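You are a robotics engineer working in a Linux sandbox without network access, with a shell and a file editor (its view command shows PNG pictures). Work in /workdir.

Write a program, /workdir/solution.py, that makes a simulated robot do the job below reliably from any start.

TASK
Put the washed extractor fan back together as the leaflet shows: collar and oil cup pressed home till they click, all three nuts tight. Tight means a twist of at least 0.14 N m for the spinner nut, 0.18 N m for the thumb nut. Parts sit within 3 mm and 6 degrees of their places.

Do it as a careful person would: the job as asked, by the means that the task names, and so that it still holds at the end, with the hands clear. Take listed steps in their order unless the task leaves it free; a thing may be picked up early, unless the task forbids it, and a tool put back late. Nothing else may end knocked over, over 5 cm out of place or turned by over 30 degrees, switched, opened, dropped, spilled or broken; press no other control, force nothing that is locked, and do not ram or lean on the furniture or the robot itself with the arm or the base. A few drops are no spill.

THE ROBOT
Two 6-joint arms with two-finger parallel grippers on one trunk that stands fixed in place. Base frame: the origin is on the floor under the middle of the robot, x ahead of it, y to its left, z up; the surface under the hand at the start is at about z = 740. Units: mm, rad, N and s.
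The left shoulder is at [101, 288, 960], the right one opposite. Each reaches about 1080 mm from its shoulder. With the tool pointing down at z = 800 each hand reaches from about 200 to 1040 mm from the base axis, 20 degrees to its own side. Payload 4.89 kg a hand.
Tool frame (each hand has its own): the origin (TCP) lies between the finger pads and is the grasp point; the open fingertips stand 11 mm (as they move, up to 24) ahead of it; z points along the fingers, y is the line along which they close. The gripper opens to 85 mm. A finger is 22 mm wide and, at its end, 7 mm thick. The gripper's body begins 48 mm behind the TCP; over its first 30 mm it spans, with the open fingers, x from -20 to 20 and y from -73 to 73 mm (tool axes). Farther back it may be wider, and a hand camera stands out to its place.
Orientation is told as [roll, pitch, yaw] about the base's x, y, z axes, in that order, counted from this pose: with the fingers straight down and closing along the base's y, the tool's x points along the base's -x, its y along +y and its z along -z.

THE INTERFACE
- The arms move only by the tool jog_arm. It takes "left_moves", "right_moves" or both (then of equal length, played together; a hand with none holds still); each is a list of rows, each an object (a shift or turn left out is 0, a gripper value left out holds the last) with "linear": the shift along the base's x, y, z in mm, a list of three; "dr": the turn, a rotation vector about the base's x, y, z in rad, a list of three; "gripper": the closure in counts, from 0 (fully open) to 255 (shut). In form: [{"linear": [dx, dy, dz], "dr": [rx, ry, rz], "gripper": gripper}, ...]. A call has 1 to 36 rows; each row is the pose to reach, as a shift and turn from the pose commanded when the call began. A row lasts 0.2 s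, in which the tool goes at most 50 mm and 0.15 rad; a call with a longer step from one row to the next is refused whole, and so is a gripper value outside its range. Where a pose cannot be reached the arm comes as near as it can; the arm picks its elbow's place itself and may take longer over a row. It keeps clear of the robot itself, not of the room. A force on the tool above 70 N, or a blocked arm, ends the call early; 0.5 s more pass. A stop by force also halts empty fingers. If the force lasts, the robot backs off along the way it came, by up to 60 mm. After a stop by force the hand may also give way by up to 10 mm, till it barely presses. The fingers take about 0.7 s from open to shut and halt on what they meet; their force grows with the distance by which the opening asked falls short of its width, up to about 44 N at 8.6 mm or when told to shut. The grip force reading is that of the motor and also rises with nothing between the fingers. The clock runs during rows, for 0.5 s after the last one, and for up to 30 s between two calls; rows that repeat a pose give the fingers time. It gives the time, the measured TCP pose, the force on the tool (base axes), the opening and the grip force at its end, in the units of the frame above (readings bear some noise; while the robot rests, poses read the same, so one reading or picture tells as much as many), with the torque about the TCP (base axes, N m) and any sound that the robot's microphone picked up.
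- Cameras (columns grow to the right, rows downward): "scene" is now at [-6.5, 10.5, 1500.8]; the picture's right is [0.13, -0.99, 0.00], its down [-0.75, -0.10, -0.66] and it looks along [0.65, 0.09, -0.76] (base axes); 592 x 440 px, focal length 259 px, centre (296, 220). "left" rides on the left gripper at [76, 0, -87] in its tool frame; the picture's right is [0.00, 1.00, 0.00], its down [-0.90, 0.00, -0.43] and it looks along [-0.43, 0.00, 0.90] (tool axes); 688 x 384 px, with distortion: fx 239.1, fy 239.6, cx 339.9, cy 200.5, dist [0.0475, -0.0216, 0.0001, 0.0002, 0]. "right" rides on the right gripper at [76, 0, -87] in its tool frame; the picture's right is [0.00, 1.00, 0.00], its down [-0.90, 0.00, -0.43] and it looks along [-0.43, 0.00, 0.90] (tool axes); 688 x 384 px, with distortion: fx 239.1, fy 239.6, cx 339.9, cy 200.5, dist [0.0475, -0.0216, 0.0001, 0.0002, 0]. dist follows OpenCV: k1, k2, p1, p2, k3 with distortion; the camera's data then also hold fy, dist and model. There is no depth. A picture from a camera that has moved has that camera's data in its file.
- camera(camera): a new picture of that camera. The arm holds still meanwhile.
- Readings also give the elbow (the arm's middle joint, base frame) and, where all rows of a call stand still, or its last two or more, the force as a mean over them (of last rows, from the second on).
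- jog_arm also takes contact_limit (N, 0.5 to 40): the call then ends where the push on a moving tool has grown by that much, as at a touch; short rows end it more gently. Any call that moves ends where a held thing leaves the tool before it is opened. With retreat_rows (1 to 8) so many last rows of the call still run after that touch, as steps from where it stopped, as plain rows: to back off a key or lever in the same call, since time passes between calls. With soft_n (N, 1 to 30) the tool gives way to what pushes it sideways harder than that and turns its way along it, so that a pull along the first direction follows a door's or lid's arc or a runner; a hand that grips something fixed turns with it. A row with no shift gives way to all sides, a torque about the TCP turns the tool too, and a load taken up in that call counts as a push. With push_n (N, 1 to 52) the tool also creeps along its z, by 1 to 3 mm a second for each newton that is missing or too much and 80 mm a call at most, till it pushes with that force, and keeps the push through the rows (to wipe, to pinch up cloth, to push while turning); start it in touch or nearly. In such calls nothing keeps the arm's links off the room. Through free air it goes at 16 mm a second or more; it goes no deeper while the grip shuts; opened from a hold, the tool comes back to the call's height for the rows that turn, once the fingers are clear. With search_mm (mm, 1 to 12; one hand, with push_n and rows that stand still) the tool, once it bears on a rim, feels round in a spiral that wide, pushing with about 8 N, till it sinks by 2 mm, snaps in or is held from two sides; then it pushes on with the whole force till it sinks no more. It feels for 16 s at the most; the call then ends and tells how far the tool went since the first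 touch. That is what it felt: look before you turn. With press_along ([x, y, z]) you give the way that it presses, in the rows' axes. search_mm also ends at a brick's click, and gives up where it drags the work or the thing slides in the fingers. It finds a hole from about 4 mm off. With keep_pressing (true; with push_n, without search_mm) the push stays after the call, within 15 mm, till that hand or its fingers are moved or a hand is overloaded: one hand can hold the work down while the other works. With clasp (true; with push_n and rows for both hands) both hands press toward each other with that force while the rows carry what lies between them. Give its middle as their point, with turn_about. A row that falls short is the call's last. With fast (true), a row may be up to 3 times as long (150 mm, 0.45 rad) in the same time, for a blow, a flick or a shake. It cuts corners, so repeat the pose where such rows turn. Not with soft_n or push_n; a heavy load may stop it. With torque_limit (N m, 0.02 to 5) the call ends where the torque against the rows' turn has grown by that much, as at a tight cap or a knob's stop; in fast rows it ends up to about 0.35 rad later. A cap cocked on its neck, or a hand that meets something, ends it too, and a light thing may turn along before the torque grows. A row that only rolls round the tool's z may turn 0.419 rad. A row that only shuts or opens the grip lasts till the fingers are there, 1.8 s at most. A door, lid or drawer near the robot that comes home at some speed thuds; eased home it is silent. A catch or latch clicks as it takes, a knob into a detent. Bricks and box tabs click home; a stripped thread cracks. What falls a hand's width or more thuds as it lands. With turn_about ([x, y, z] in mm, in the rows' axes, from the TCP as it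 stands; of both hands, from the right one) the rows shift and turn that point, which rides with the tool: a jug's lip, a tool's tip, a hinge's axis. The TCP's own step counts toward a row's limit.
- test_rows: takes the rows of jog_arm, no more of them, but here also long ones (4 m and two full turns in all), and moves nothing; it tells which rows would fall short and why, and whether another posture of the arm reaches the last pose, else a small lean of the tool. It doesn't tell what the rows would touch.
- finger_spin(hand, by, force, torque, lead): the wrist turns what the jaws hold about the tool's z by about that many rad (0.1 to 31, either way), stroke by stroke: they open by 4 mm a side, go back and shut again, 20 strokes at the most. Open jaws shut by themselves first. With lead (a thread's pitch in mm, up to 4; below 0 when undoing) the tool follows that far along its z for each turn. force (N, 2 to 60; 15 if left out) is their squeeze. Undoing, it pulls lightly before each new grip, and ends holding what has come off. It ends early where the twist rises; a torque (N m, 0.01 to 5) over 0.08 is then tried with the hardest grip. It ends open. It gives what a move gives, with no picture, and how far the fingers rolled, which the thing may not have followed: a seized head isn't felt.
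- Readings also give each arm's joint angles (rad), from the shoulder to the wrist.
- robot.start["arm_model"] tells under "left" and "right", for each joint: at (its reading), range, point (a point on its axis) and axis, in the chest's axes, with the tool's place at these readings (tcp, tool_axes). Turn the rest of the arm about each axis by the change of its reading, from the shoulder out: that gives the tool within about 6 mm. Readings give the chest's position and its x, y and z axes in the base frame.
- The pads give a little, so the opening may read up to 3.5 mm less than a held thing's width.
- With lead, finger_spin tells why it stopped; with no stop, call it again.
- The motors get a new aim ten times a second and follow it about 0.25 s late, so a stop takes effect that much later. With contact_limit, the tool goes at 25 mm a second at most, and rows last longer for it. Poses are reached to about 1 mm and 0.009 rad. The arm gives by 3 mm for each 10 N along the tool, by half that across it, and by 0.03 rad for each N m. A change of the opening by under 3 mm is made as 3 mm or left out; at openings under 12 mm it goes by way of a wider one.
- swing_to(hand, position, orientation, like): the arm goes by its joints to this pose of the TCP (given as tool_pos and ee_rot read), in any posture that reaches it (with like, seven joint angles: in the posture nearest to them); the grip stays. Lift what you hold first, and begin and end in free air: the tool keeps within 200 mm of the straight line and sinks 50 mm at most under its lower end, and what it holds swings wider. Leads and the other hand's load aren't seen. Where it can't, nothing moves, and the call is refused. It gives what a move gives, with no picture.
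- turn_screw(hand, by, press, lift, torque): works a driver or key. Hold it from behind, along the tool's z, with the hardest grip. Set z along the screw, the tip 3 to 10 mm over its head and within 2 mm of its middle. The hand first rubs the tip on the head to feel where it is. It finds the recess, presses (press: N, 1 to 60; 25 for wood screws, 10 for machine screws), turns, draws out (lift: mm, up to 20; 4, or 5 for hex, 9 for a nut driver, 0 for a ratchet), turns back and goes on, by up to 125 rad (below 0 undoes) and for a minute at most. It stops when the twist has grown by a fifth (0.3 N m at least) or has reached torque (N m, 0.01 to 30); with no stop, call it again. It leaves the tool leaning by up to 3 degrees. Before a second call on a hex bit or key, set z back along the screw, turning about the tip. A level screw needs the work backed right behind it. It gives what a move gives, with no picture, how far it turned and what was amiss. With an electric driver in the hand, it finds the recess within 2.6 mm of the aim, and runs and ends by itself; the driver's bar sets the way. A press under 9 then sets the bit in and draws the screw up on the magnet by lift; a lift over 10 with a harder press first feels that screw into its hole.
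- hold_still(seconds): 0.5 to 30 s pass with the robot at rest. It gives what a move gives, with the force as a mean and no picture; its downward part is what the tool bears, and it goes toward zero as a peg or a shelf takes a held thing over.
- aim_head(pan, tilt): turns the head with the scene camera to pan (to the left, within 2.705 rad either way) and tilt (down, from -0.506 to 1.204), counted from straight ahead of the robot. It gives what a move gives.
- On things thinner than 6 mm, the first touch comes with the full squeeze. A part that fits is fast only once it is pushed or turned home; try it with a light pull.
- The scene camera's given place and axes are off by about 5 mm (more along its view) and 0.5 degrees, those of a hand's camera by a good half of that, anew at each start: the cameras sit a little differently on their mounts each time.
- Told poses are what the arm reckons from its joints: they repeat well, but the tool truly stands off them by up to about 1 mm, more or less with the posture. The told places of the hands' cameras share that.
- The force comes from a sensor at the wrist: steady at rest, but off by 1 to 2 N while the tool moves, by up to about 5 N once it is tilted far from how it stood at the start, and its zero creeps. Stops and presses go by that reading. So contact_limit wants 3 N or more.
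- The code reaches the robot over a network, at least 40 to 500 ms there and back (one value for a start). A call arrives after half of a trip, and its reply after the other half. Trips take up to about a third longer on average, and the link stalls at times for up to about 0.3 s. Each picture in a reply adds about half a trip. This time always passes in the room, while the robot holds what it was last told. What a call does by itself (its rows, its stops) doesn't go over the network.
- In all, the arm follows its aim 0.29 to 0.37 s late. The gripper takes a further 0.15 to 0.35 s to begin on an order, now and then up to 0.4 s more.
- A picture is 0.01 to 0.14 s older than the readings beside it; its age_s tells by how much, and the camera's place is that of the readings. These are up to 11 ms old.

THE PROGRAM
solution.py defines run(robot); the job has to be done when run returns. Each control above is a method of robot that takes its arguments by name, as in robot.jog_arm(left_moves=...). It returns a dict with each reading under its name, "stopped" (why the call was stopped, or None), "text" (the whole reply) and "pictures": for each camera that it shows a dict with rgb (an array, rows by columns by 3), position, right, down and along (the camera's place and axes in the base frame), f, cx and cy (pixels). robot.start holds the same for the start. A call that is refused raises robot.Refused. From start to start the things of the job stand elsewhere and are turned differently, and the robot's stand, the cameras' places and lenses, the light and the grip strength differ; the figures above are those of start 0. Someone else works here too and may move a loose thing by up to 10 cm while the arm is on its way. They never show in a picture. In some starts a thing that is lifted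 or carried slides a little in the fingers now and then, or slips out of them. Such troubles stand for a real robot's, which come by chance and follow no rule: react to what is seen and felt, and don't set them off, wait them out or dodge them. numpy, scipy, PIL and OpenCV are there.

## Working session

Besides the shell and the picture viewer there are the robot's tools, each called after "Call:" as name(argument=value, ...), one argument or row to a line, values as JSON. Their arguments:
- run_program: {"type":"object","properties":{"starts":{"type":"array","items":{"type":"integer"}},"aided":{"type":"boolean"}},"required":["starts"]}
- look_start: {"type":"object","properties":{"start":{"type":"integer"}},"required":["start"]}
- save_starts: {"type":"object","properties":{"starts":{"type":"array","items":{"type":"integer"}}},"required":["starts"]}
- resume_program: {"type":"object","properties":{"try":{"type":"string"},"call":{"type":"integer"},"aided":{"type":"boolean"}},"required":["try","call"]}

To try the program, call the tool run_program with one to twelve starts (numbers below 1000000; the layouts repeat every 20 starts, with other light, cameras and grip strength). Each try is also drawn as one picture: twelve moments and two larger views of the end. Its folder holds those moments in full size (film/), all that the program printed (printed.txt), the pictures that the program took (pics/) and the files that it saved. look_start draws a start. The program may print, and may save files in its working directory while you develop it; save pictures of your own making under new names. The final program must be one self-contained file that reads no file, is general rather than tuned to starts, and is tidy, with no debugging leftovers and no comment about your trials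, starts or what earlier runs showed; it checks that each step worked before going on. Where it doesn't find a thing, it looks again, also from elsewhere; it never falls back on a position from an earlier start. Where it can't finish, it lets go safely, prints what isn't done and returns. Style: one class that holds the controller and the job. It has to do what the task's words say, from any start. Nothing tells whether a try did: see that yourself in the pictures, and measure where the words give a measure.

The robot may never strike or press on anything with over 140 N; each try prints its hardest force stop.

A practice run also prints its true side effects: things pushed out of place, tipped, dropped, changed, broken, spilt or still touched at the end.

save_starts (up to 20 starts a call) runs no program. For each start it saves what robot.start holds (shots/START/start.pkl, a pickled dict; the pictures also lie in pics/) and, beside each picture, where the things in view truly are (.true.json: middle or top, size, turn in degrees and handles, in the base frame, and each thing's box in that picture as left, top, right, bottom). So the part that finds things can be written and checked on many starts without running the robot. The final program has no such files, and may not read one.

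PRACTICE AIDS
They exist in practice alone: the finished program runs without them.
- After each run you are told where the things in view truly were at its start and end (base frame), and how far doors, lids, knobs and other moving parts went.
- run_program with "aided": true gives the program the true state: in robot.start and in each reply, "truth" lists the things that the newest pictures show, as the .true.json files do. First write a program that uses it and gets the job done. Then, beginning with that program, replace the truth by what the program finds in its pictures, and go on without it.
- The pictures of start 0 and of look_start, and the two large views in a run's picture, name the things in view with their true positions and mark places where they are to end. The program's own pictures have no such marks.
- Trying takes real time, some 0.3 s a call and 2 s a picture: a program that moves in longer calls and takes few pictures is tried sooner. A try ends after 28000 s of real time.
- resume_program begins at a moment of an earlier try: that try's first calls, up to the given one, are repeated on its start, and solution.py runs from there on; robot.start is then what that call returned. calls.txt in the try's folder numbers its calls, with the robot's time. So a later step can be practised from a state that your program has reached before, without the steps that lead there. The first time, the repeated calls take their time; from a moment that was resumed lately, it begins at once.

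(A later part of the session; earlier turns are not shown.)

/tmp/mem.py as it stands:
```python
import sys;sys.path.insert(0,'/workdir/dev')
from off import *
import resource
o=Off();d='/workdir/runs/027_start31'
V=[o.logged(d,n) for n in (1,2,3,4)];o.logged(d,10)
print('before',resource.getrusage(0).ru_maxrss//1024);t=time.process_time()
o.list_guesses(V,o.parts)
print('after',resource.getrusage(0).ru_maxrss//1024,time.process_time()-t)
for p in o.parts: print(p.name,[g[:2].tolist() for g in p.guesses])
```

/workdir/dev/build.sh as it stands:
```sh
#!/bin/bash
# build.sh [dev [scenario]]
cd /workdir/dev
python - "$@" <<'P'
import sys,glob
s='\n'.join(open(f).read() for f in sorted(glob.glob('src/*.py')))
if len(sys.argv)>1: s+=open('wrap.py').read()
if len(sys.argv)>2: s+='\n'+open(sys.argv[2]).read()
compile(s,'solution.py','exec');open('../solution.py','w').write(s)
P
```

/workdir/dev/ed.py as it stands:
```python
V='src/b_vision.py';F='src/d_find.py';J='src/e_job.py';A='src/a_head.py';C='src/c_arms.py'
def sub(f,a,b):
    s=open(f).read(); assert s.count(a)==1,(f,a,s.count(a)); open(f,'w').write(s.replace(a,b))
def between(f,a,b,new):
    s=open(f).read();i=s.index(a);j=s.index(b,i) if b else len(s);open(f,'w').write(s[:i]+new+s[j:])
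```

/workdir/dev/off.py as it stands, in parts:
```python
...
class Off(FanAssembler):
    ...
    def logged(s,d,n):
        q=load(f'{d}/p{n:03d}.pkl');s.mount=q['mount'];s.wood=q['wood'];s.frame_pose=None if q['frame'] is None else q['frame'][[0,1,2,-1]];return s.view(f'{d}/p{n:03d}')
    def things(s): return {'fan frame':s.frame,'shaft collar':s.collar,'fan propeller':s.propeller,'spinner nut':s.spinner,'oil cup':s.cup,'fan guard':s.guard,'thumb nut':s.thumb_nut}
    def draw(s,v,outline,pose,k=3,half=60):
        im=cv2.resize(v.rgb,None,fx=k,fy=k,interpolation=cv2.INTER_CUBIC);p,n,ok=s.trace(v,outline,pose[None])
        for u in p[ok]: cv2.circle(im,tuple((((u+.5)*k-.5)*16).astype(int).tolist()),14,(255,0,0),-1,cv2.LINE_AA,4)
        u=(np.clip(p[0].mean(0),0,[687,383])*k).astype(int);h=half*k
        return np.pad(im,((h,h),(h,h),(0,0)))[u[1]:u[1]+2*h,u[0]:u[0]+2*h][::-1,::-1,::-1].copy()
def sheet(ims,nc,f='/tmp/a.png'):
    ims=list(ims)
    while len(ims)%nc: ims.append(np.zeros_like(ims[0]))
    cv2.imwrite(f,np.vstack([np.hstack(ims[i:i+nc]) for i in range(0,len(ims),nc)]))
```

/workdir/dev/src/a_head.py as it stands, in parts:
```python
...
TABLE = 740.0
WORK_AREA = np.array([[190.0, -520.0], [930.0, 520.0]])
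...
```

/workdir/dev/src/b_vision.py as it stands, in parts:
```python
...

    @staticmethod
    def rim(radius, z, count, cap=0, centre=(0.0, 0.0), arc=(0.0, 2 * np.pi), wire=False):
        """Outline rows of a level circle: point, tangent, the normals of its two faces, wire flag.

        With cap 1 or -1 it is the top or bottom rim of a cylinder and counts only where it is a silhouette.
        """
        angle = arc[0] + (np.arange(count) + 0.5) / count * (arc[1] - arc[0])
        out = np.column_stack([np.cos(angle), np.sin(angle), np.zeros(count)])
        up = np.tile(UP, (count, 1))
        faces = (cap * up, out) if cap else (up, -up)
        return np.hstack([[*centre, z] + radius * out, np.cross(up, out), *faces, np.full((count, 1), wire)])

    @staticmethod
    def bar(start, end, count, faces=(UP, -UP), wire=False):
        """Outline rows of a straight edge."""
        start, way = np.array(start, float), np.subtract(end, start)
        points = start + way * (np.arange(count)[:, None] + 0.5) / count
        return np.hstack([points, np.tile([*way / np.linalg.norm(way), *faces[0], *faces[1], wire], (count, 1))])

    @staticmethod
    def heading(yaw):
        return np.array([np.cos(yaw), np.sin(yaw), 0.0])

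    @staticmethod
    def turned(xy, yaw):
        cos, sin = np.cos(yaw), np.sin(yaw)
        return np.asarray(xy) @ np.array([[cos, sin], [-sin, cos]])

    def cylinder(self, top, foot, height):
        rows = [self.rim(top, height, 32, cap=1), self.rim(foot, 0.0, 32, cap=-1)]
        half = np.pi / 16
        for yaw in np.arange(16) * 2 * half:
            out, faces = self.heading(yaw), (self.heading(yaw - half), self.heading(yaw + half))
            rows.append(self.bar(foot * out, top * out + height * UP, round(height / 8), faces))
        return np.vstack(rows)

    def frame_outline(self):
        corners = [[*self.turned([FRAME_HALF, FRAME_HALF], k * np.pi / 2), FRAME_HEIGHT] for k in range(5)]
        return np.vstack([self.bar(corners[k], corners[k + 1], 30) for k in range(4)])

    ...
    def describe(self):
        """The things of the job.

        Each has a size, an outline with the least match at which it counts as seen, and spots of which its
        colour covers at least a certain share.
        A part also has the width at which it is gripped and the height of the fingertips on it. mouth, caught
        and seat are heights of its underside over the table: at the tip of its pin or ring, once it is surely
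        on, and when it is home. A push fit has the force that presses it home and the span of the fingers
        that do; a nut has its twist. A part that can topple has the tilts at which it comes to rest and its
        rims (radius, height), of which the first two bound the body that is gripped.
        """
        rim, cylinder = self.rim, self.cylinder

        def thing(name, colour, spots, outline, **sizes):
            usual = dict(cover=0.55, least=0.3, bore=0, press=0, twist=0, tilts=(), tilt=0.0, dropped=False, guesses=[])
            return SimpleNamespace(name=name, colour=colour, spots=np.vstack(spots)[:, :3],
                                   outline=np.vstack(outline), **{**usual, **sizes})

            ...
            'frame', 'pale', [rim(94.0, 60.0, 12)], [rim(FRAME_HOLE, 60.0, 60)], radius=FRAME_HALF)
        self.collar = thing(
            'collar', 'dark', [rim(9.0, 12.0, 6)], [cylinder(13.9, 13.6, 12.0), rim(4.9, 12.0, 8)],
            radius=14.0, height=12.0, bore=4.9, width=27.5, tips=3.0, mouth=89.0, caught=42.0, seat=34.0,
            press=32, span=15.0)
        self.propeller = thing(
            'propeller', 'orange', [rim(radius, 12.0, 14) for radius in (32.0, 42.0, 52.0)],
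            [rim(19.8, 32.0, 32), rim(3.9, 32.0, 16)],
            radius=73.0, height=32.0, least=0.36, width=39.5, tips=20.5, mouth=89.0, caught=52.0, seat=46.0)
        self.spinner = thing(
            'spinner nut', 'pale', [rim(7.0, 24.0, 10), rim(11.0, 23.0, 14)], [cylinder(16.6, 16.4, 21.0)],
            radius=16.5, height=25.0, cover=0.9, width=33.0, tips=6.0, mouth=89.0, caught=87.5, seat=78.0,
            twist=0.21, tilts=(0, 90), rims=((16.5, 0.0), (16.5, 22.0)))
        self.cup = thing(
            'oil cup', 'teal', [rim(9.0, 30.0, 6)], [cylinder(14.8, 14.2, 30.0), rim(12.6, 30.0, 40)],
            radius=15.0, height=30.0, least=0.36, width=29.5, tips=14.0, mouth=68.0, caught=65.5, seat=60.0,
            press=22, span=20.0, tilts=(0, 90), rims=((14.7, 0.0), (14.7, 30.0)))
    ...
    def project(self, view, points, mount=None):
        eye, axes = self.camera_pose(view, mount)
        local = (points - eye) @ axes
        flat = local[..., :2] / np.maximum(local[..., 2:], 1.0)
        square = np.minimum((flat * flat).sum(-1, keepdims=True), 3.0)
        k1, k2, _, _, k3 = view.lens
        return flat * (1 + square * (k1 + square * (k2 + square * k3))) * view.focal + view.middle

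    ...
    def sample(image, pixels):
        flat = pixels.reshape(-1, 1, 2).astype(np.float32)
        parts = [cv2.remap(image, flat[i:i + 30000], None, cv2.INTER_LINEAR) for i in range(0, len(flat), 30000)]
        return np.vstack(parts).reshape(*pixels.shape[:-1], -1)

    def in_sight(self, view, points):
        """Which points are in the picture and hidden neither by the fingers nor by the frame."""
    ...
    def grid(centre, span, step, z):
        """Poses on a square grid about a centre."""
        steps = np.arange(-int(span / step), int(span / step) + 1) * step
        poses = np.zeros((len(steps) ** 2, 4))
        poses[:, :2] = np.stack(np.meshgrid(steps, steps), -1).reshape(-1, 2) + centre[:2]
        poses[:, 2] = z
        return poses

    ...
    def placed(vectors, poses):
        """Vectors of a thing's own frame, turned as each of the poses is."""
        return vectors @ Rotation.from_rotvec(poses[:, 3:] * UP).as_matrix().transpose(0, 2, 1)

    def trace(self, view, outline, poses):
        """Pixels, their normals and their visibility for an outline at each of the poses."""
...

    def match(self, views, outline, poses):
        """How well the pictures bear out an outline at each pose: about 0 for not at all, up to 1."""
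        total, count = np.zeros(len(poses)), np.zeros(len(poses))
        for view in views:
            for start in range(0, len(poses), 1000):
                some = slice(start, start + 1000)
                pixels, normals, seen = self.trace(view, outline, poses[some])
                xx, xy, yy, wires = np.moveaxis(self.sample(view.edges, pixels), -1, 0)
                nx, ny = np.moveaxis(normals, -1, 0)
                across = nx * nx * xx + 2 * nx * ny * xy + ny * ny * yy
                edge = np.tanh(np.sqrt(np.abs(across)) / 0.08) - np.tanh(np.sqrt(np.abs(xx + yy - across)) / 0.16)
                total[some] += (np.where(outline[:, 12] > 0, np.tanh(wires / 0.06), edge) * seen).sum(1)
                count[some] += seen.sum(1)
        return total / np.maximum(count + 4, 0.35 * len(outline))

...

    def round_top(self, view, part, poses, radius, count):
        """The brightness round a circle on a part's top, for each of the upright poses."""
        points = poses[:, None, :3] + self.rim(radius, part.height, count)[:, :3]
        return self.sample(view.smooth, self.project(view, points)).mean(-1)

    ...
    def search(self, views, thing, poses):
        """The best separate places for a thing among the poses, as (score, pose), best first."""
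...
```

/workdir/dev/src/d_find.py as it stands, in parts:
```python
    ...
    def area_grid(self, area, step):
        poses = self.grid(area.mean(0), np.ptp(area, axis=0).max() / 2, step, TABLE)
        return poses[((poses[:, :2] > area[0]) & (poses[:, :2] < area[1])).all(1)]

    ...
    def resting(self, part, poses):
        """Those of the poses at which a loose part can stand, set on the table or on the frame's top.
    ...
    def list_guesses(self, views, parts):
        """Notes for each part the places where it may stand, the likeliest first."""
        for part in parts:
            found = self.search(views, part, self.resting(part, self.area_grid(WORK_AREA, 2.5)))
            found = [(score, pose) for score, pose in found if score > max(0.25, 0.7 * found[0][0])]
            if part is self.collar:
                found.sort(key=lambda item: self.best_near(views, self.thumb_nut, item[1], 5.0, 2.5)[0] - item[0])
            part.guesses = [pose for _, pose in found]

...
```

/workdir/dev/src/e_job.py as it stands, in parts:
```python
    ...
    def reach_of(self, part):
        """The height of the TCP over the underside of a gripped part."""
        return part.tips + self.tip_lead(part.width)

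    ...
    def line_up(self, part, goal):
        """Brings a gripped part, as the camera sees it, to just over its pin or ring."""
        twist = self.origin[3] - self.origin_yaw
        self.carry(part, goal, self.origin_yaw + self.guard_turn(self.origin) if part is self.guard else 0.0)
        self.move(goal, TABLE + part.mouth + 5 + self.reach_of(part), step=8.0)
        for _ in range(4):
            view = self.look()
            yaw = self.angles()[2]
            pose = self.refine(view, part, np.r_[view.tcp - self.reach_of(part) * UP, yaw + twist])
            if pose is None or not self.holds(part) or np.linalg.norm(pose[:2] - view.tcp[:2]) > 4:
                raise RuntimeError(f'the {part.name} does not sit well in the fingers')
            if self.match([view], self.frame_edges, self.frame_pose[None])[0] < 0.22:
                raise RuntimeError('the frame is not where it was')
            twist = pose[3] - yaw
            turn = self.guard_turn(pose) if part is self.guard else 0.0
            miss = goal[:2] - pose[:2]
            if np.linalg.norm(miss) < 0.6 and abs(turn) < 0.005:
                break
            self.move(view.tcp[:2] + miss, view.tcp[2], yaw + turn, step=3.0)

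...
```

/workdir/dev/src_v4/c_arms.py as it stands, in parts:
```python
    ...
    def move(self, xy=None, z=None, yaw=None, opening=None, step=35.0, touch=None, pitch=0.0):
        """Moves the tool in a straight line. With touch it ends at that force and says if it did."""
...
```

```bash
cd /workdir/dev; python - <<'E'
from ed import *
between(V,"    def match(self, views, outline, poses):","    def round_top(",'''    @staticmethod
    def batches(poses):
        """Slices that cut many poses into portions which need little memory."""
        return [slice(start, start + 1000) for start in range(0, len(poses), 1000)]

    def match(self, views, outline, poses):
        """How well the pictures bear out an outline at each pose: about 0 for not at all, up to 1."""
        total, count = np.zeros(len(poses)), np.zeros(len(poses))
        for view, some in product(views, self.batches(poses)):
            pixels, normals, seen = self.trace(view, outline, poses[some])
            xx, xy, yy, wires = np.moveaxis(self.sample(view.edges, pixels), -1, 0)
            nx, ny = np.moveaxis(normals, -1, 0)
            across = nx * nx * xx + 2 * nx * ny * xy + ny * ny * yy
            edge = np.tanh(np.sqrt(np.abs(across)) / 0.08) - np.tanh(np.sqrt(np.abs(xx + yy - across)) / 0.16)
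            total[some] += (np.where(outline[:, 12] > 0, np.tanh(wires / 0.06), edge) * seen).sum(1)
            count[some] += seen.sum(1)
        return total / np.maximum(count + 4, 0.35 * len(outline))

    def has_colour(self, view, colour, points):
        """Which points show a colour, judged against the table's wood."""
        shade = self.sample(view.smooth, self.project(view, points)) - self.wood[view.hand]
        red, green, blue = np.moveaxis(shade, -1, 0)
        return {'pale': (blue - red > 0.1) & (blue > 0.05),
                'dark': (blue - red > 0.08) & (red < -0.2) & (green - red < 0.35),
                'teal': green - red > 0.35,
                'orange': red - blue > 0.35}[colour]

    def colour_share(self, views, thing, poses, spots=None):
        """The share of a thing's spots that show its colour, at each pose."""
        spots = thing.spots if spots is None else spots
        hits, count = np.zeros(len(poses)), np.zeros(len(poses))
        for view, some in product(views, self.batches(poses)):
            points = self.placed(spots, poses[some]) + poses[some, None, :3]
            seen = self.in_sight(view, points)
            hits[some] += (self.has_colour(view, thing.colour, points) & seen).sum(1)
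            count[some] += seen.sum(1)
        return hits / np.maximum(count, 0.6 * len(spots))

''')
sub(A,"import re\n","import re\nfrom itertools import product\n")
E
python /tmp/mem.py
cat > /tmp/ov.py <<'E'
import sys;sys.path.insert(0,'/workdir/dev')
from off import *
import os
runs=sys.argv[1:]
for d in runs:
    d='/workdir/runs/'+d
    o=Off()
    V=[o.logged(d,n) for n in (1,2,3,4)];o.logged(d,10)
    T=[t for v in V for t in v.truth];out=[]
    for name,p in list(o.things().items())[1:]:
        P=np.array([t['centre'][:2] for t in T if t['name']==name])
        f=o.search(V,p,o.resting(p,o.area_grid(WORK_AREA,2.5)))
        out.append(p.name[:4]+' '+' '.join(('%.2f' if len(P) and np.linalg.norm(P-q[:2],axis=1).min()<12 else '(%.2f)')%s for s,q in f[:4]))
    print(d[-7:],' | '.join(out),flush=True)
E
(python /tmp/ov.py 027_start3{0,1,2,3,4} > /tmp/o1.txt &  python /tmp/ov.py 027_start3{5,6,7,8,9} > /tmp/o2.txt; wait); cat /tmp/o1.txt /tmp/o2.txt
```

```text
before 164
after 183 23.713449643
collar [[417.5, -207.5], [585.0, 137.5], [422.5, 50.0]]
propeller []
spinner nut [[572.5, -265.0]]
oil cup [[625.0, -192.5]]
guard [[715.0, 297.5]]
thumb nut [[422.5, 50.0], [587.5, 135.0], [417.5, -202.5]]
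start30 coll (0.61) (0.57) 0.52 (0.18) | prop 0.33 | spin 0.60 (0.23) (0.20) (0.20) | oil  0.55 (0.32) | guar 0.53 (0.25) (0.22) (0.21) | thum 0.48 0.45 (0.28) (0.24)
start31 coll 0.63 (0.52) (0.45) (0.25) | prop 0.11 | spin 0.45 (0.24) (0.20) (0.20) | oil  0.54 (0.21) (0.20) (0.13) | guar 0.56 (0.30) (0.19) (0.19) | thum 0.51 0.47 (0.42) (0.25)
start32 coll 0.60 (0.52) (0.44) (0.18) | prop 0.34 | spin 0.68 (0.21) (0.20) (0.19) | oil  0.54 (0.22) (0.10) | guar 0.70 (0.26) (0.23) (0.21) | thum 0.50 0.49 (0.36) (0.18)
start33 coll 0.52 (0.42) (0.40) (0.29) | prop 0.35 | spin 0.46 (0.19) (0.19) (0.18) | oil  0.53 (0.29) | guar 0.46 (0.22) (0.21) (0.19) | thum (0.52) 0.44 0.42 (0.24)
start34 coll (0.52) (0.49) 0.44 (0.24) | prop 0.31 | spin 0.68 (0.23) (0.21) (0.21) | oil  0.51 (0.29) (0.20) | guar 0.63 (0.24) (0.20) (0.19) | thum 0.50 0.47 (0.23) (0.20)
start35 coll (0.41) 0.40 (0.37) (0.16) | prop 0.29 | spin 0.50 (0.25) (0.21) (0.19) | oil  0.40 | guar 0.49 (0.24) (0.23) (0.20) | thum 0.42 0.37 (0.28) (0.18)
start36 coll (0.63) 0.60 (0.59) (0.29) | prop 0.42 | spin 0.58 (0.19) (0.19) (0.18) | oil  0.57 (0.29) | guar 0.60 (0.11) (0.11) | thum 0.48 0.47 (0.27) (0.27)
start37 coll (0.60) (0.58) 0.57 (0.19) | prop 0.25 | spin 0.57 (0.22) (0.21) (0.21) | oil  0.56 (0.21) | guar 0.59 (0.24) (0.22) (0.21) | thum 0.54 0.52 (0.33) (0.19)
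start38 coll (0.58) (0.58) 0.57 (0.17) | prop 0.26 | spin 0.36 (0.23) (0.22) (0.20) | oil  0.60 (0.10) | guar 0.67 (0.22) (0.20) (0.20) | thum 0.54 0.53 (0.39) (0.20)
start39 coll 0.45 (0.44) (0.43) (0.18) | prop 0.27 | spin 0.47 (0.23) (0.22) (0.20) | oil  0.43 | guar 0.51 (0.23) (0.22) (0.22) | thum 0.49 0.45 (0.30) (0.19)
```

```bash
cd /workdir/dev; cat > /tmp/t.py <<'E'
import sys;sys.path.insert(0,'/workdir/dev')
from off import *
ims=[]
for s in (31,37):
    d='/workdir/runs/027_start%d'%s
    o=Off()
    V=[o.logged(d,n) for n in (1,2,3,4)];o.logged(d,10)
    t=[t for v in V for t in v.truth if t['name']=='fan propeller'][0]
    c=np.r_[t['centre'][:2],740,0]
    G=o.grid(c,15,2.5,740)
    sh=o.colour_share(V,o.propeller,G);m=o.match(V,o.propeller.outline,G)
    print(s,'share max',sh.max(),'at centre',sh[len(G)//2],'match max',m.max(),m[len(G)//2],[o.match([v],o.propeller.outline,G).max() for v in V],[o.colour_share([v],o.propeller,G).max() for v in V])
    for v in V[1::2]: ims.append(o.draw(v,np.vstack([o.propeller.outline]+[o.rim(r,12,14) for r in (32,42,52)]),c,k=4,half=55))
sheet(ims,4)
E
python /tmp/t.py
```

```text
31 share max 0.5704697986577181 at centre 0.487012987012987 match max 0.41898914889016176 0.19754966227421772 [np.float64(0.38773861521388603), np.float64(0.3638966612335694), np.float64(0.4757253585407871), np.float64(0.4858289736384479)] [np.float64(0.42857142857142855), np.float64(0.5476190476190477), np.float64(0.6746031746031746), np.float64(0.8095238095238095)]
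37 share max 0.7567567567567568 at centre 0.6416666666666667 match max 0.4010273851054995 0.37847493737399535 [np.float64(0.46474125167759595), np.float64(0.30583212448813774), np.float64(0.0), np.float64(0.4263558267420535)] [np.float64(0.9047619047619048), np.float64(0.5357142857142857), np.float64(0.2777777777777778), np.float64(0.9761904761904762)]
```

View /tmp/a.png

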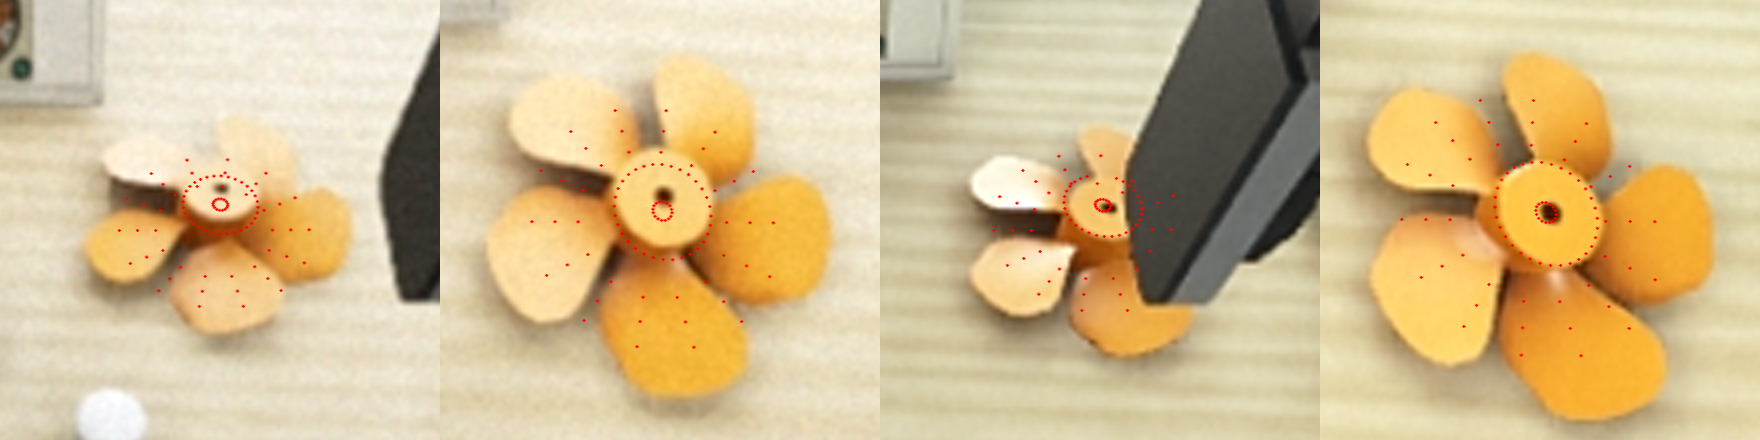

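```bash
cd /workdir/dev; cat > /tmp/t.py <<'E'
import sys;sys.path.insert(0,'/workdir/dev')
from off import *
import os,re
runs=['027_start3%d'%i for i in range(10)]+['016_start%d'%i for i in range(6)]+['018_start%d'%i for i in (2,3,6,7,8,9)]+['025_start19','025_start12']
TH=(0.12,0.2,0.27,0.35)
for r in runs:
    d='/workdir/runs/'+r
    o=Off()
    V=[o.logged(d,n) for n in (1,2,3,4)];o.logged(d,10)
    t=[t for v in V for t in v.truth if t['name']=='fan propeller'][0]
    c=np.r_[t['centre'][:2],740,0]
    G=o.resting(o.propeller,o.area_grid(WORK_AREA,8.0));near=np.linalg.norm(G[:,:2]-c[:2],axis=1)
    out=[]
    sp=[int(m) for m in re.findall(r'p(\d+) t\d+ spot . \(propeller',open(d+'/log.txt').read())]
    for th in TH:
        o.has_colour=lambda view,colour,points:(o.sample(view.smooth,o.project(view,points))-o.wood[view.hand])@[1,0,-1]>th
        sh=o.colour_share(V,o.propeller,G)
        s='%.2f/%.2f'%(sh[near<8].max(),sh[near>120].max())
        if sp:
            v=o.logged(d,sp[0]);t=[t for t in v.truth if t['name']=='fan propeller'][0]
            f=o.search([v],o.propeller,o.grid(np.r_[t['centre'][:2],740,0],8,1.25,740))
            s+=' sp %.2f %.2f'%((f[0][0],o.colour_share([v],o.propeller,f[0][1][None])[0]) if f else (0,0))
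        out.append(s)
    print(r,' | '.join(out))
E
python /tmp/t.py
```

```text
027_start30 0.94/0.56 sp 0.44 1.00 | 0.94/0.53 sp 0.42 0.95 | 0.91/0.47 sp 0.41 0.93 | 0.85/0.35 sp 0.40 0.93
027_start31 0.78/0.81 | 0.68/0.52 | 0.58/0.32 | 0.50/0.29
027_start32 0.96/0.56 | 0.93/0.56 | 0.88/0.51 | 0.85/0.37
027_start33 0.98/1.00 sp 0.52 0.98 | 0.97/0.50 sp 0.46 0.88 | 0.94/0.30 sp 0.45 0.86 | 0.90/0.28 sp 0.43 0.81
027_start34 0.97/0.91 sp 0.45 1.00 | 0.93/0.52 sp 0.43 0.98 | 0.87/0.28 sp 0.42 0.93 | 0.81/0.25 sp 0.38 0.88
027_start35 0.97/0.67 | 0.96/0.62 | 0.93/0.57 | 0.86/0.43
027_start36 0.99/1.00 sp 0.57 0.95 | 0.94/0.90 sp 0.56 0.93 | 0.88/0.24 sp 0.53 0.88 | 0.83/0.22 sp 0.50 0.83
027_start37 0.85/0.83 sp 0.46 0.93 | 0.82/0.58 sp 0.43 0.88 | 0.77/0.56 sp 0.40 0.81 | 0.67/0.48 sp 0.38 0.76
027_start38 0.83/0.87 sp 0.49 0.93 | 0.80/0.58 sp 0.46 0.88 | 0.77/0.52 sp 0.45 0.86 | 0.72/0.44 sp 0.45 0.86
027_start39 0.95/0.94 | 0.87/0.60 | 0.80/0.55 | 0.72/0.36
016_start0 0.93/0.75 | 0.89/0.25 | 0.84/0.24 | 0.78/0.24
016_start1 0.92/0.88 | 0.84/0.31 | 0.78/0.29 | 0.69/0.26
016_start2 0.95/1.00 | 0.92/0.75 | 0.88/0.26 | 0.81/0.26
016_start3 0.91/0.96 | 0.87/0.63 | 0.84/0.24 | 0.77/0.21
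016_start4 0.95/0.79 | 0.92/0.23 | 0.86/0.22 | 0.83/0.21
016_start5 0.97/1.00 | 0.97/0.98 | 0.92/0.64 | 0.83/0.20
018_start2 0.94/1.00 sp 0.55 0.98 | 0.91/0.75 sp 0.54 0.95 | 0.87/0.26 sp 0.53 0.93 | 0.82/0.26 sp 0.49 0.86
018_start3 0.92/0.96 sp 0.42 0.83 | 0.87/0.67 sp 0.41 0.81 | 0.84/0.24 sp 0.39 0.76 | 0.78/0.21 sp 0.39 0.76
018_start6 0.93/1.00 sp 0.48 1.00 | 0.88/0.56 sp 0.46 0.95 | 0.84/0.52 sp 0.45 0.90 | 0.76/0.47 sp 0.41 0.83
018_start7 0.90/0.79 sp 0.52 0.98 | 0.86/0.23 sp 0.51 0.95 | 0.82/0.20 sp 0.49 0.90 | 0.75/0.18 sp 0.43 0.81
018_start8 0.77/0.87 sp 0.45 0.88 | 0.73/0.65 sp 0.42 0.83 | 0.67/0.60 sp 0.41 0.81 | 0.58/0.51 sp 0.41 0.81
018_start9 0.97/1.00 sp 0.49 0.98 | 0.94/0.55 sp 0.47 0.93 | 0.90/0.30 sp 0.46 0.90 | 0.87/0.28 sp 0.44 0.93
025_start19 0.95/1.00 sp 0.50 0.95 | 0.93/0.62 sp 0.47 0.90 | 0.91/0.57 sp 0.45 0.86 | 0.82/0.49 sp 0.42 0.81
025_start12 0.92/0.96 sp 0.51 0.95 | 0.85/0.56 sp 0.50 0.90 | 0.79/0.55 sp 0.50 0.90 | 0.73/0.50 sp 0.48 0.88
```

```bash
cd /workdir/dev; python - <<'E'
from ed import *
sub(V,"'orange': red - blue > 0.35}","'orange': red - blue > 0.3}")
sub(V,"radius=73.0, height=32.0, least=0.36, width=39.5, tips=20.5, mouth=89.0, caught=52.0, seat=46.0)",
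      "radius=73.0, height=32.0, cover=0.4, hint=0.12, least=0.36,\n            width=39.5, tips=20.5, mouth=89.0, caught=52.0, seat=46.0)")
sub(V,"usual = dict(cover=0.55, least=0.3, bore=0, press=0, twist=0, tilts=(), tilt=0.0, dropped=False, guesses=[])",
      "usual = dict(cover=0.55, hint=0.25, least=0.3, bore=0, press=0, twist=0, tilts=(), tilt=0.0,\n                         dropped=False, guesses=[])")
sub(F,"max(0.25, 0.7 * found[0][0])","max(part.hint, 0.7 * found[0][0])")
sub(V,"""        Each has a size, an outline with the least match at which it counts as seen, and spots of which its
        colour covers at least a certain share.
""","""        Each has a size, an outline, and spots of which its colour covers at least a certain share. A match
        over hint is worth a closer look, one over least counts as seen.
""")
E
cd ../runs; grep -B8 -A12 "RAISED the frame" 027_start33/log.txt | cut -c1-220 | head -40; for s in 30 33 34 36 37 38; do echo $s; grep -B3 -E "line_up" 027_start$s/log.txt | grep refine | sed -E 's/.*\(view (.*)\) ->.* s ([0-9.]+) fr ([0-9.]+).*/\1:\2,\3/' | tr '\n' ' '; echo; done
```

```text
   #242 p57 t701 grip_plan l (thumb nut) -> (0.00 0.00) 
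      #244 jog_arm t710 {'contact_limit': 6} [335.0, 131.1, 795.5] [0.0, 0.002, 0.0] F [0.0, 0.2, 0.9] w 45.2 None None 
   #245 p58 t710 refine l (view thumb nut) -> [334.4 131.1 740.    0. ] s 0.58 fr 0.00 in [ -0.1   0.5 -55.6] err [-0.6  0.1  0. ] yaw -12.0 tilt 0
      #246 jog_arm t713 {'contact_limit': 6} [334.9, 131.2, 767.3] [0.0, 0.002, 0.0] F [-1.0, 0.6, 0.5] w 45.2 None None 
   #247 p59 t713 refine l (view thumb nut) -> [334.4 131.2 740.    0. ] s 0.54 fr 0.00 in [ -0.1   0.4 -27.3] err [-0.6  0.2  0. ] yaw -12.0 tilt 0
   #249 p59 t715 take l (thumb nut) -> True 
   #250 p59 t715 fetch l (thumb nut) -> None 
   #255 p60 t724 refine l (view thumb nut) -> [ 624.5 -119.5  824.1    0. ] s 0.44 fr 0.22 in [  0.2   0.4 -27.5] err [-0.5  0.5  0.1] yaw -13.0 tilt 1
   #255 p60 line_up (thumb nut [ 624.3 -120.   804.5   58.4]) RAISED the frame is not where it was
   #255 p60 t724 grip_plan l (thumb nut) -> (0.00 0.00) 
      #260 jog_arm t736 {'contact_limit': 4} [335.3, 130.8, 767.4] [-0.003, -0.002, -0.001] F [0.2, -0.8, 0.5] w 26.4 stopped in row 11 (left hand): touch None 
   #262 p60 t740 set_down l (thumb nut) -> None 
   #262 p60 t740 recover l (thumb nut) -> None 
   #266 p61 t748 measure_frame r (right) -> None [593.7   2.  740.   58.6] err [-1.3 -1. ]
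   #272 p63 t754 seen_on r (thumb nut) -> None  TRUTH [([335.0, 130.0, 750.0], 0), ([566.0, 127.0, 815.0], 0)]
   #280 p64 t759 measure_frame r (right) -> None [593.7   2.  740.   58.6] err [-1.3 -1. ]
   #289 p68 t773 examine r (thumb nut) -> (thumb nut [331.9 128.2 740.  160. ]) 
   #289 p68 t773 spot r (thumb nut) -> (thumb nut [331.9 128.2 740.  160. ])  TRUTH [([335.0, 130.0, 750.0], 0), ([566.0, 127.0, 815.0], 0)]
   #290 p68 t773 grip_plan r (thumb nut) -> (0.00 0.00) 
      #292 jog_arm t781 {'contact_limit': 6} [332.1, 129.3, 796.1] [0.004, 0.002, -0.003] F [-0.5, -0.4, 1.5] w 45.2 None None 
   #293 p69 t781 refine r (view thumb nut) -> [333.5 128.6 740.    0. ] s 0.42 fr 0.00 in [  2.5   0.1 -55.8] err [-1.5 -1.4  0. ] yaw -13.0 tilt 0
30
collar:0.42,0.78 collar:0.44,0.80 propeller:0.52,0.72 spinner nut:0.51,0.79 spinner nut:0.49,0.78 oil cup:0.62,0.54 oil cup:0.63,0.66 guard:0.76,0.59 guard:0.75,0.59 guard:0.74,0.58 thumb nut:0.36,0.72 thumb nut:0.35,0.75 thumb nut:0.34,0.76 thumb nut:0.35,0.42 
33
collar:0.57,0.81 collar:0.55,0.82 collar:0.56,0.82 propeller:0.60,0.78 propeller:0.61,0.77 spinner nut:0.55,0.81 oil cup:0.69,0.72 oil cup:0.69,0.73 guard:0.76,0.70 guard:0.74,0.68 guard:0.75,0.70 thumb nut:0.47,0.32 thumb nut:0.47,0.32 thumb nut:0.47,0.33 thumb nut:0.44,0.22 thumb nut:0.41,0.37 
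34
collar:0.40,0.77 collar:0.44,0.77 propeller:0.49,0.72 spinner nut:0.57,0.77 spinner nut:0.57,0.77 spinner nut:0.57,0.79 oil cup:0.60,0.74 oil cup:0.61,0.75 guard:0.74,0.64 guard:0.69,0.60 guard:0.73,0.61 thumb nut:0.31,0.74 thumb nut:0.30,0.70 thumb nut:0.36,0.47 thumb nut:0.36,0.53 
36
collar:0.52,0.79 collar:0.51,0.78 collar:0.49,0.77 propeller:0.53,0.75 spinner nut:0.58,0.78 spinner nut:0.57,0.78 spinner nut:0.57,0.77 oil cup:0.66,0.66 guard:0.49,0.65 guard:0.42,0.65 guard:0.50,0.67 thumb nut:0.40,0.72 thumb nut:0.29,0.44 thumb nut:0.33,0.44 
37
collar:0.50,0.80 collar:0.50,0.78 propeller:0.51,0.74 propeller:0.55,0.74 spinner nut:0.58,0.82 spinner nut:0.59,0.79 oil cup:0.64,0.64 oil cup:0.65,0.66 guard:0.73,0.63 guard:0.71,0.63 thumb nut:0.34,0.73 thumb nut:0.34,0.74 thumb nut:0.35,0.72 thumb nut:0.39,0.45 
38
collar:0.52,0.82 collar:0.50,0.82 collar:0.48,0.82 propeller:0.54,0.77 spinner nut:0.53,0.79 spinner nut:0.54,0.82 spinner nut:0.52,0.80 oil cup:0.67,0.57 guard:0.72,0.59 guard:0.71,0.59 guard:0.70,0.58 thumb nut:0.37,0.62 thumb nut:0.39,0.48 
```

```bash
cd /workdir/dev; python - <<'E'
from ed import *
sub(J,"self.frame_pose[None])[0] < 0.22:","self.frame_pose[None])[0] < 0.13:")
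sub(J,"self.move(goal, TABLE + part.mouth + 5 + self.reach_of(part), step=8.0)","self.move(goal, TABLE + part.mouth + 5 + self.reach_of(part), step=5.0, touch=8)")
E
./build.sh dev; grep -n -A25 "left the tool" ../runs/027_start30/log.txt | cut -c1-200 | head -40
```

```text
94:      #168 jog_arm t470 {} [657.6, 261.0, 930.8] [-0.002, -0.005, -0.351] F [0.0, 0.2, -0.5] w 6.4 stopped in row 1 (left hand): the held thing left the tool thud 
95:   #168 p38 line_up (guard [657.2 -49.1 800.  270.1]) RAISED stopped in row 1 (left hand): the held thing left the tool; the commanded pose is now the measured one
96-   #170 p38 t473 recover l (guard) -> None 
97-   #174 p39 t481 measure_frame r (right) -> None [657.7 -48.5 740.  270.5] err [0.7 1.5]
98-   #178 p41 t485 seen_on r (guard) -> None  TRUTH [([658.0, 290.0, 774.0], 0)]
99-   #184 p42 t488 measure_frame r (right) -> None [657.5 -48.5 740.  270.4] err [0.5 1.5]
100-   #186 p43 t491 refine r (view guard) -> [658.4 291.1 740.   69.5] s 0.88 fr 0.79 in [   1.3   29.6 -170.7] err [0.4 1.1 0. ] yaw 0.5 tilt 0
101-   #186 p43 t491 spot r (guard) -> (guard [658.4 291.1 740.   69.5])  TRUTH [([658.0, 290.0, 774.0], 0)]
102-   #206 p49 t520 list_guesses r () -> None guard[[658.0, 292.0]]
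103-   #213 p50 t534 measure_frame l (left) -> None [657.2 -49.2 740.  270.1] err [0.2 0.8]
104-   #215 p51 t537 refine l (view guard) -> [658.4 291.1 740.   69.1] s 0.92 fr 0.86 in [   1.1   -1.2 -170.2] err [0.4 1.1 0. ] yaw 0.1 tilt 0
105-   #215 p51 t537 spot l (guard) -> (guard [658.4 291.1 740.   69.1])  TRUTH [([658.0, 290.0, 774.0], 0)]
106-   #216 p51 t537 grip_plan l (guard) -> (-0.36 0.00) 
107-      #218 jog_arm t545 {'contact_limit': 6} [658.9, 290.8, 841.5] [-0.003, 0.0, -0.361] F [0.1, -0.1, -0.4] w 62.0 None None 
108-   #219 p52 t545 refine l (view guard) -> [658.9 290.8 740.   69.1] s 0.83 fr 0.13 in [   0.3   -0.2 -101.5] err [0.9 0.8 0. ] yaw 0.1 tilt 0
109-      #220 jog_arm t547 {'contact_limit': 6} [659.3, 289.9, 818.3] [-0.003, 0.0, -0.361] F [-0.1, -0.1, -0.4] w 62.0 None None 
110-   #221 p53 t547 refine l (view guard) -> [657.6 291.3 740.   68.6] s 0.54 fr 0.00 in [ -1.6   0.7 -78.2] err [-0.4  1.3  0. ] yaw -0.4 tilt 0
111-   #223 p53 t551 take l (guard) -> True 
112-   #224 p53 t551 fetch l (guard) -> None 
113-   #228 p54 t558 refine l (view guard) -> [658.6 -49.3 823.8  91.2] s 0.76 fr 0.59 in [  1.8  -0.4 -77.8] err [0.6 0.7 1.8] yaw 0.2 tilt 1
114-   #230 p55 t559 refine l (view guard) -> [657.8 -49.5 823.6  90.1] s 0.75 fr 0.59 in [  1.9  -0.8 -77.8] err [0.8 0.5 0.6] yaw 0.1 tilt 0
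115-   #232 p56 t561 refine l (view guard) -> [656.8 -48.7 824.2  90.1] s 0.74 fr 0.58 in [  1.9  -0.8 -77.8] err [0.8 0.3 0.2] yaw 0.1 tilt 0
116-   #232 p56 t561 line_up l (guard) -> None 
117-      #233 jog_arm t566 {'contact_limit': 4} [655.9, -48.8, 878.4] [0.002, -0.002, -0.008] F [0.7, -0.4, -0.9] w 44.0 stopped in row 19 (left hand): touch None 
118-   #233 p56 t566 lower l (guard) -> None foot 60.8
119-   #237 p57 t570 seen_on l (guard) -> [657.2 -49.2 800.    0. ]  TRUTH [([657.0, -49.0, 834.0], 0)]
120-   #237 p57 t570 install l (guard) -> None 
```

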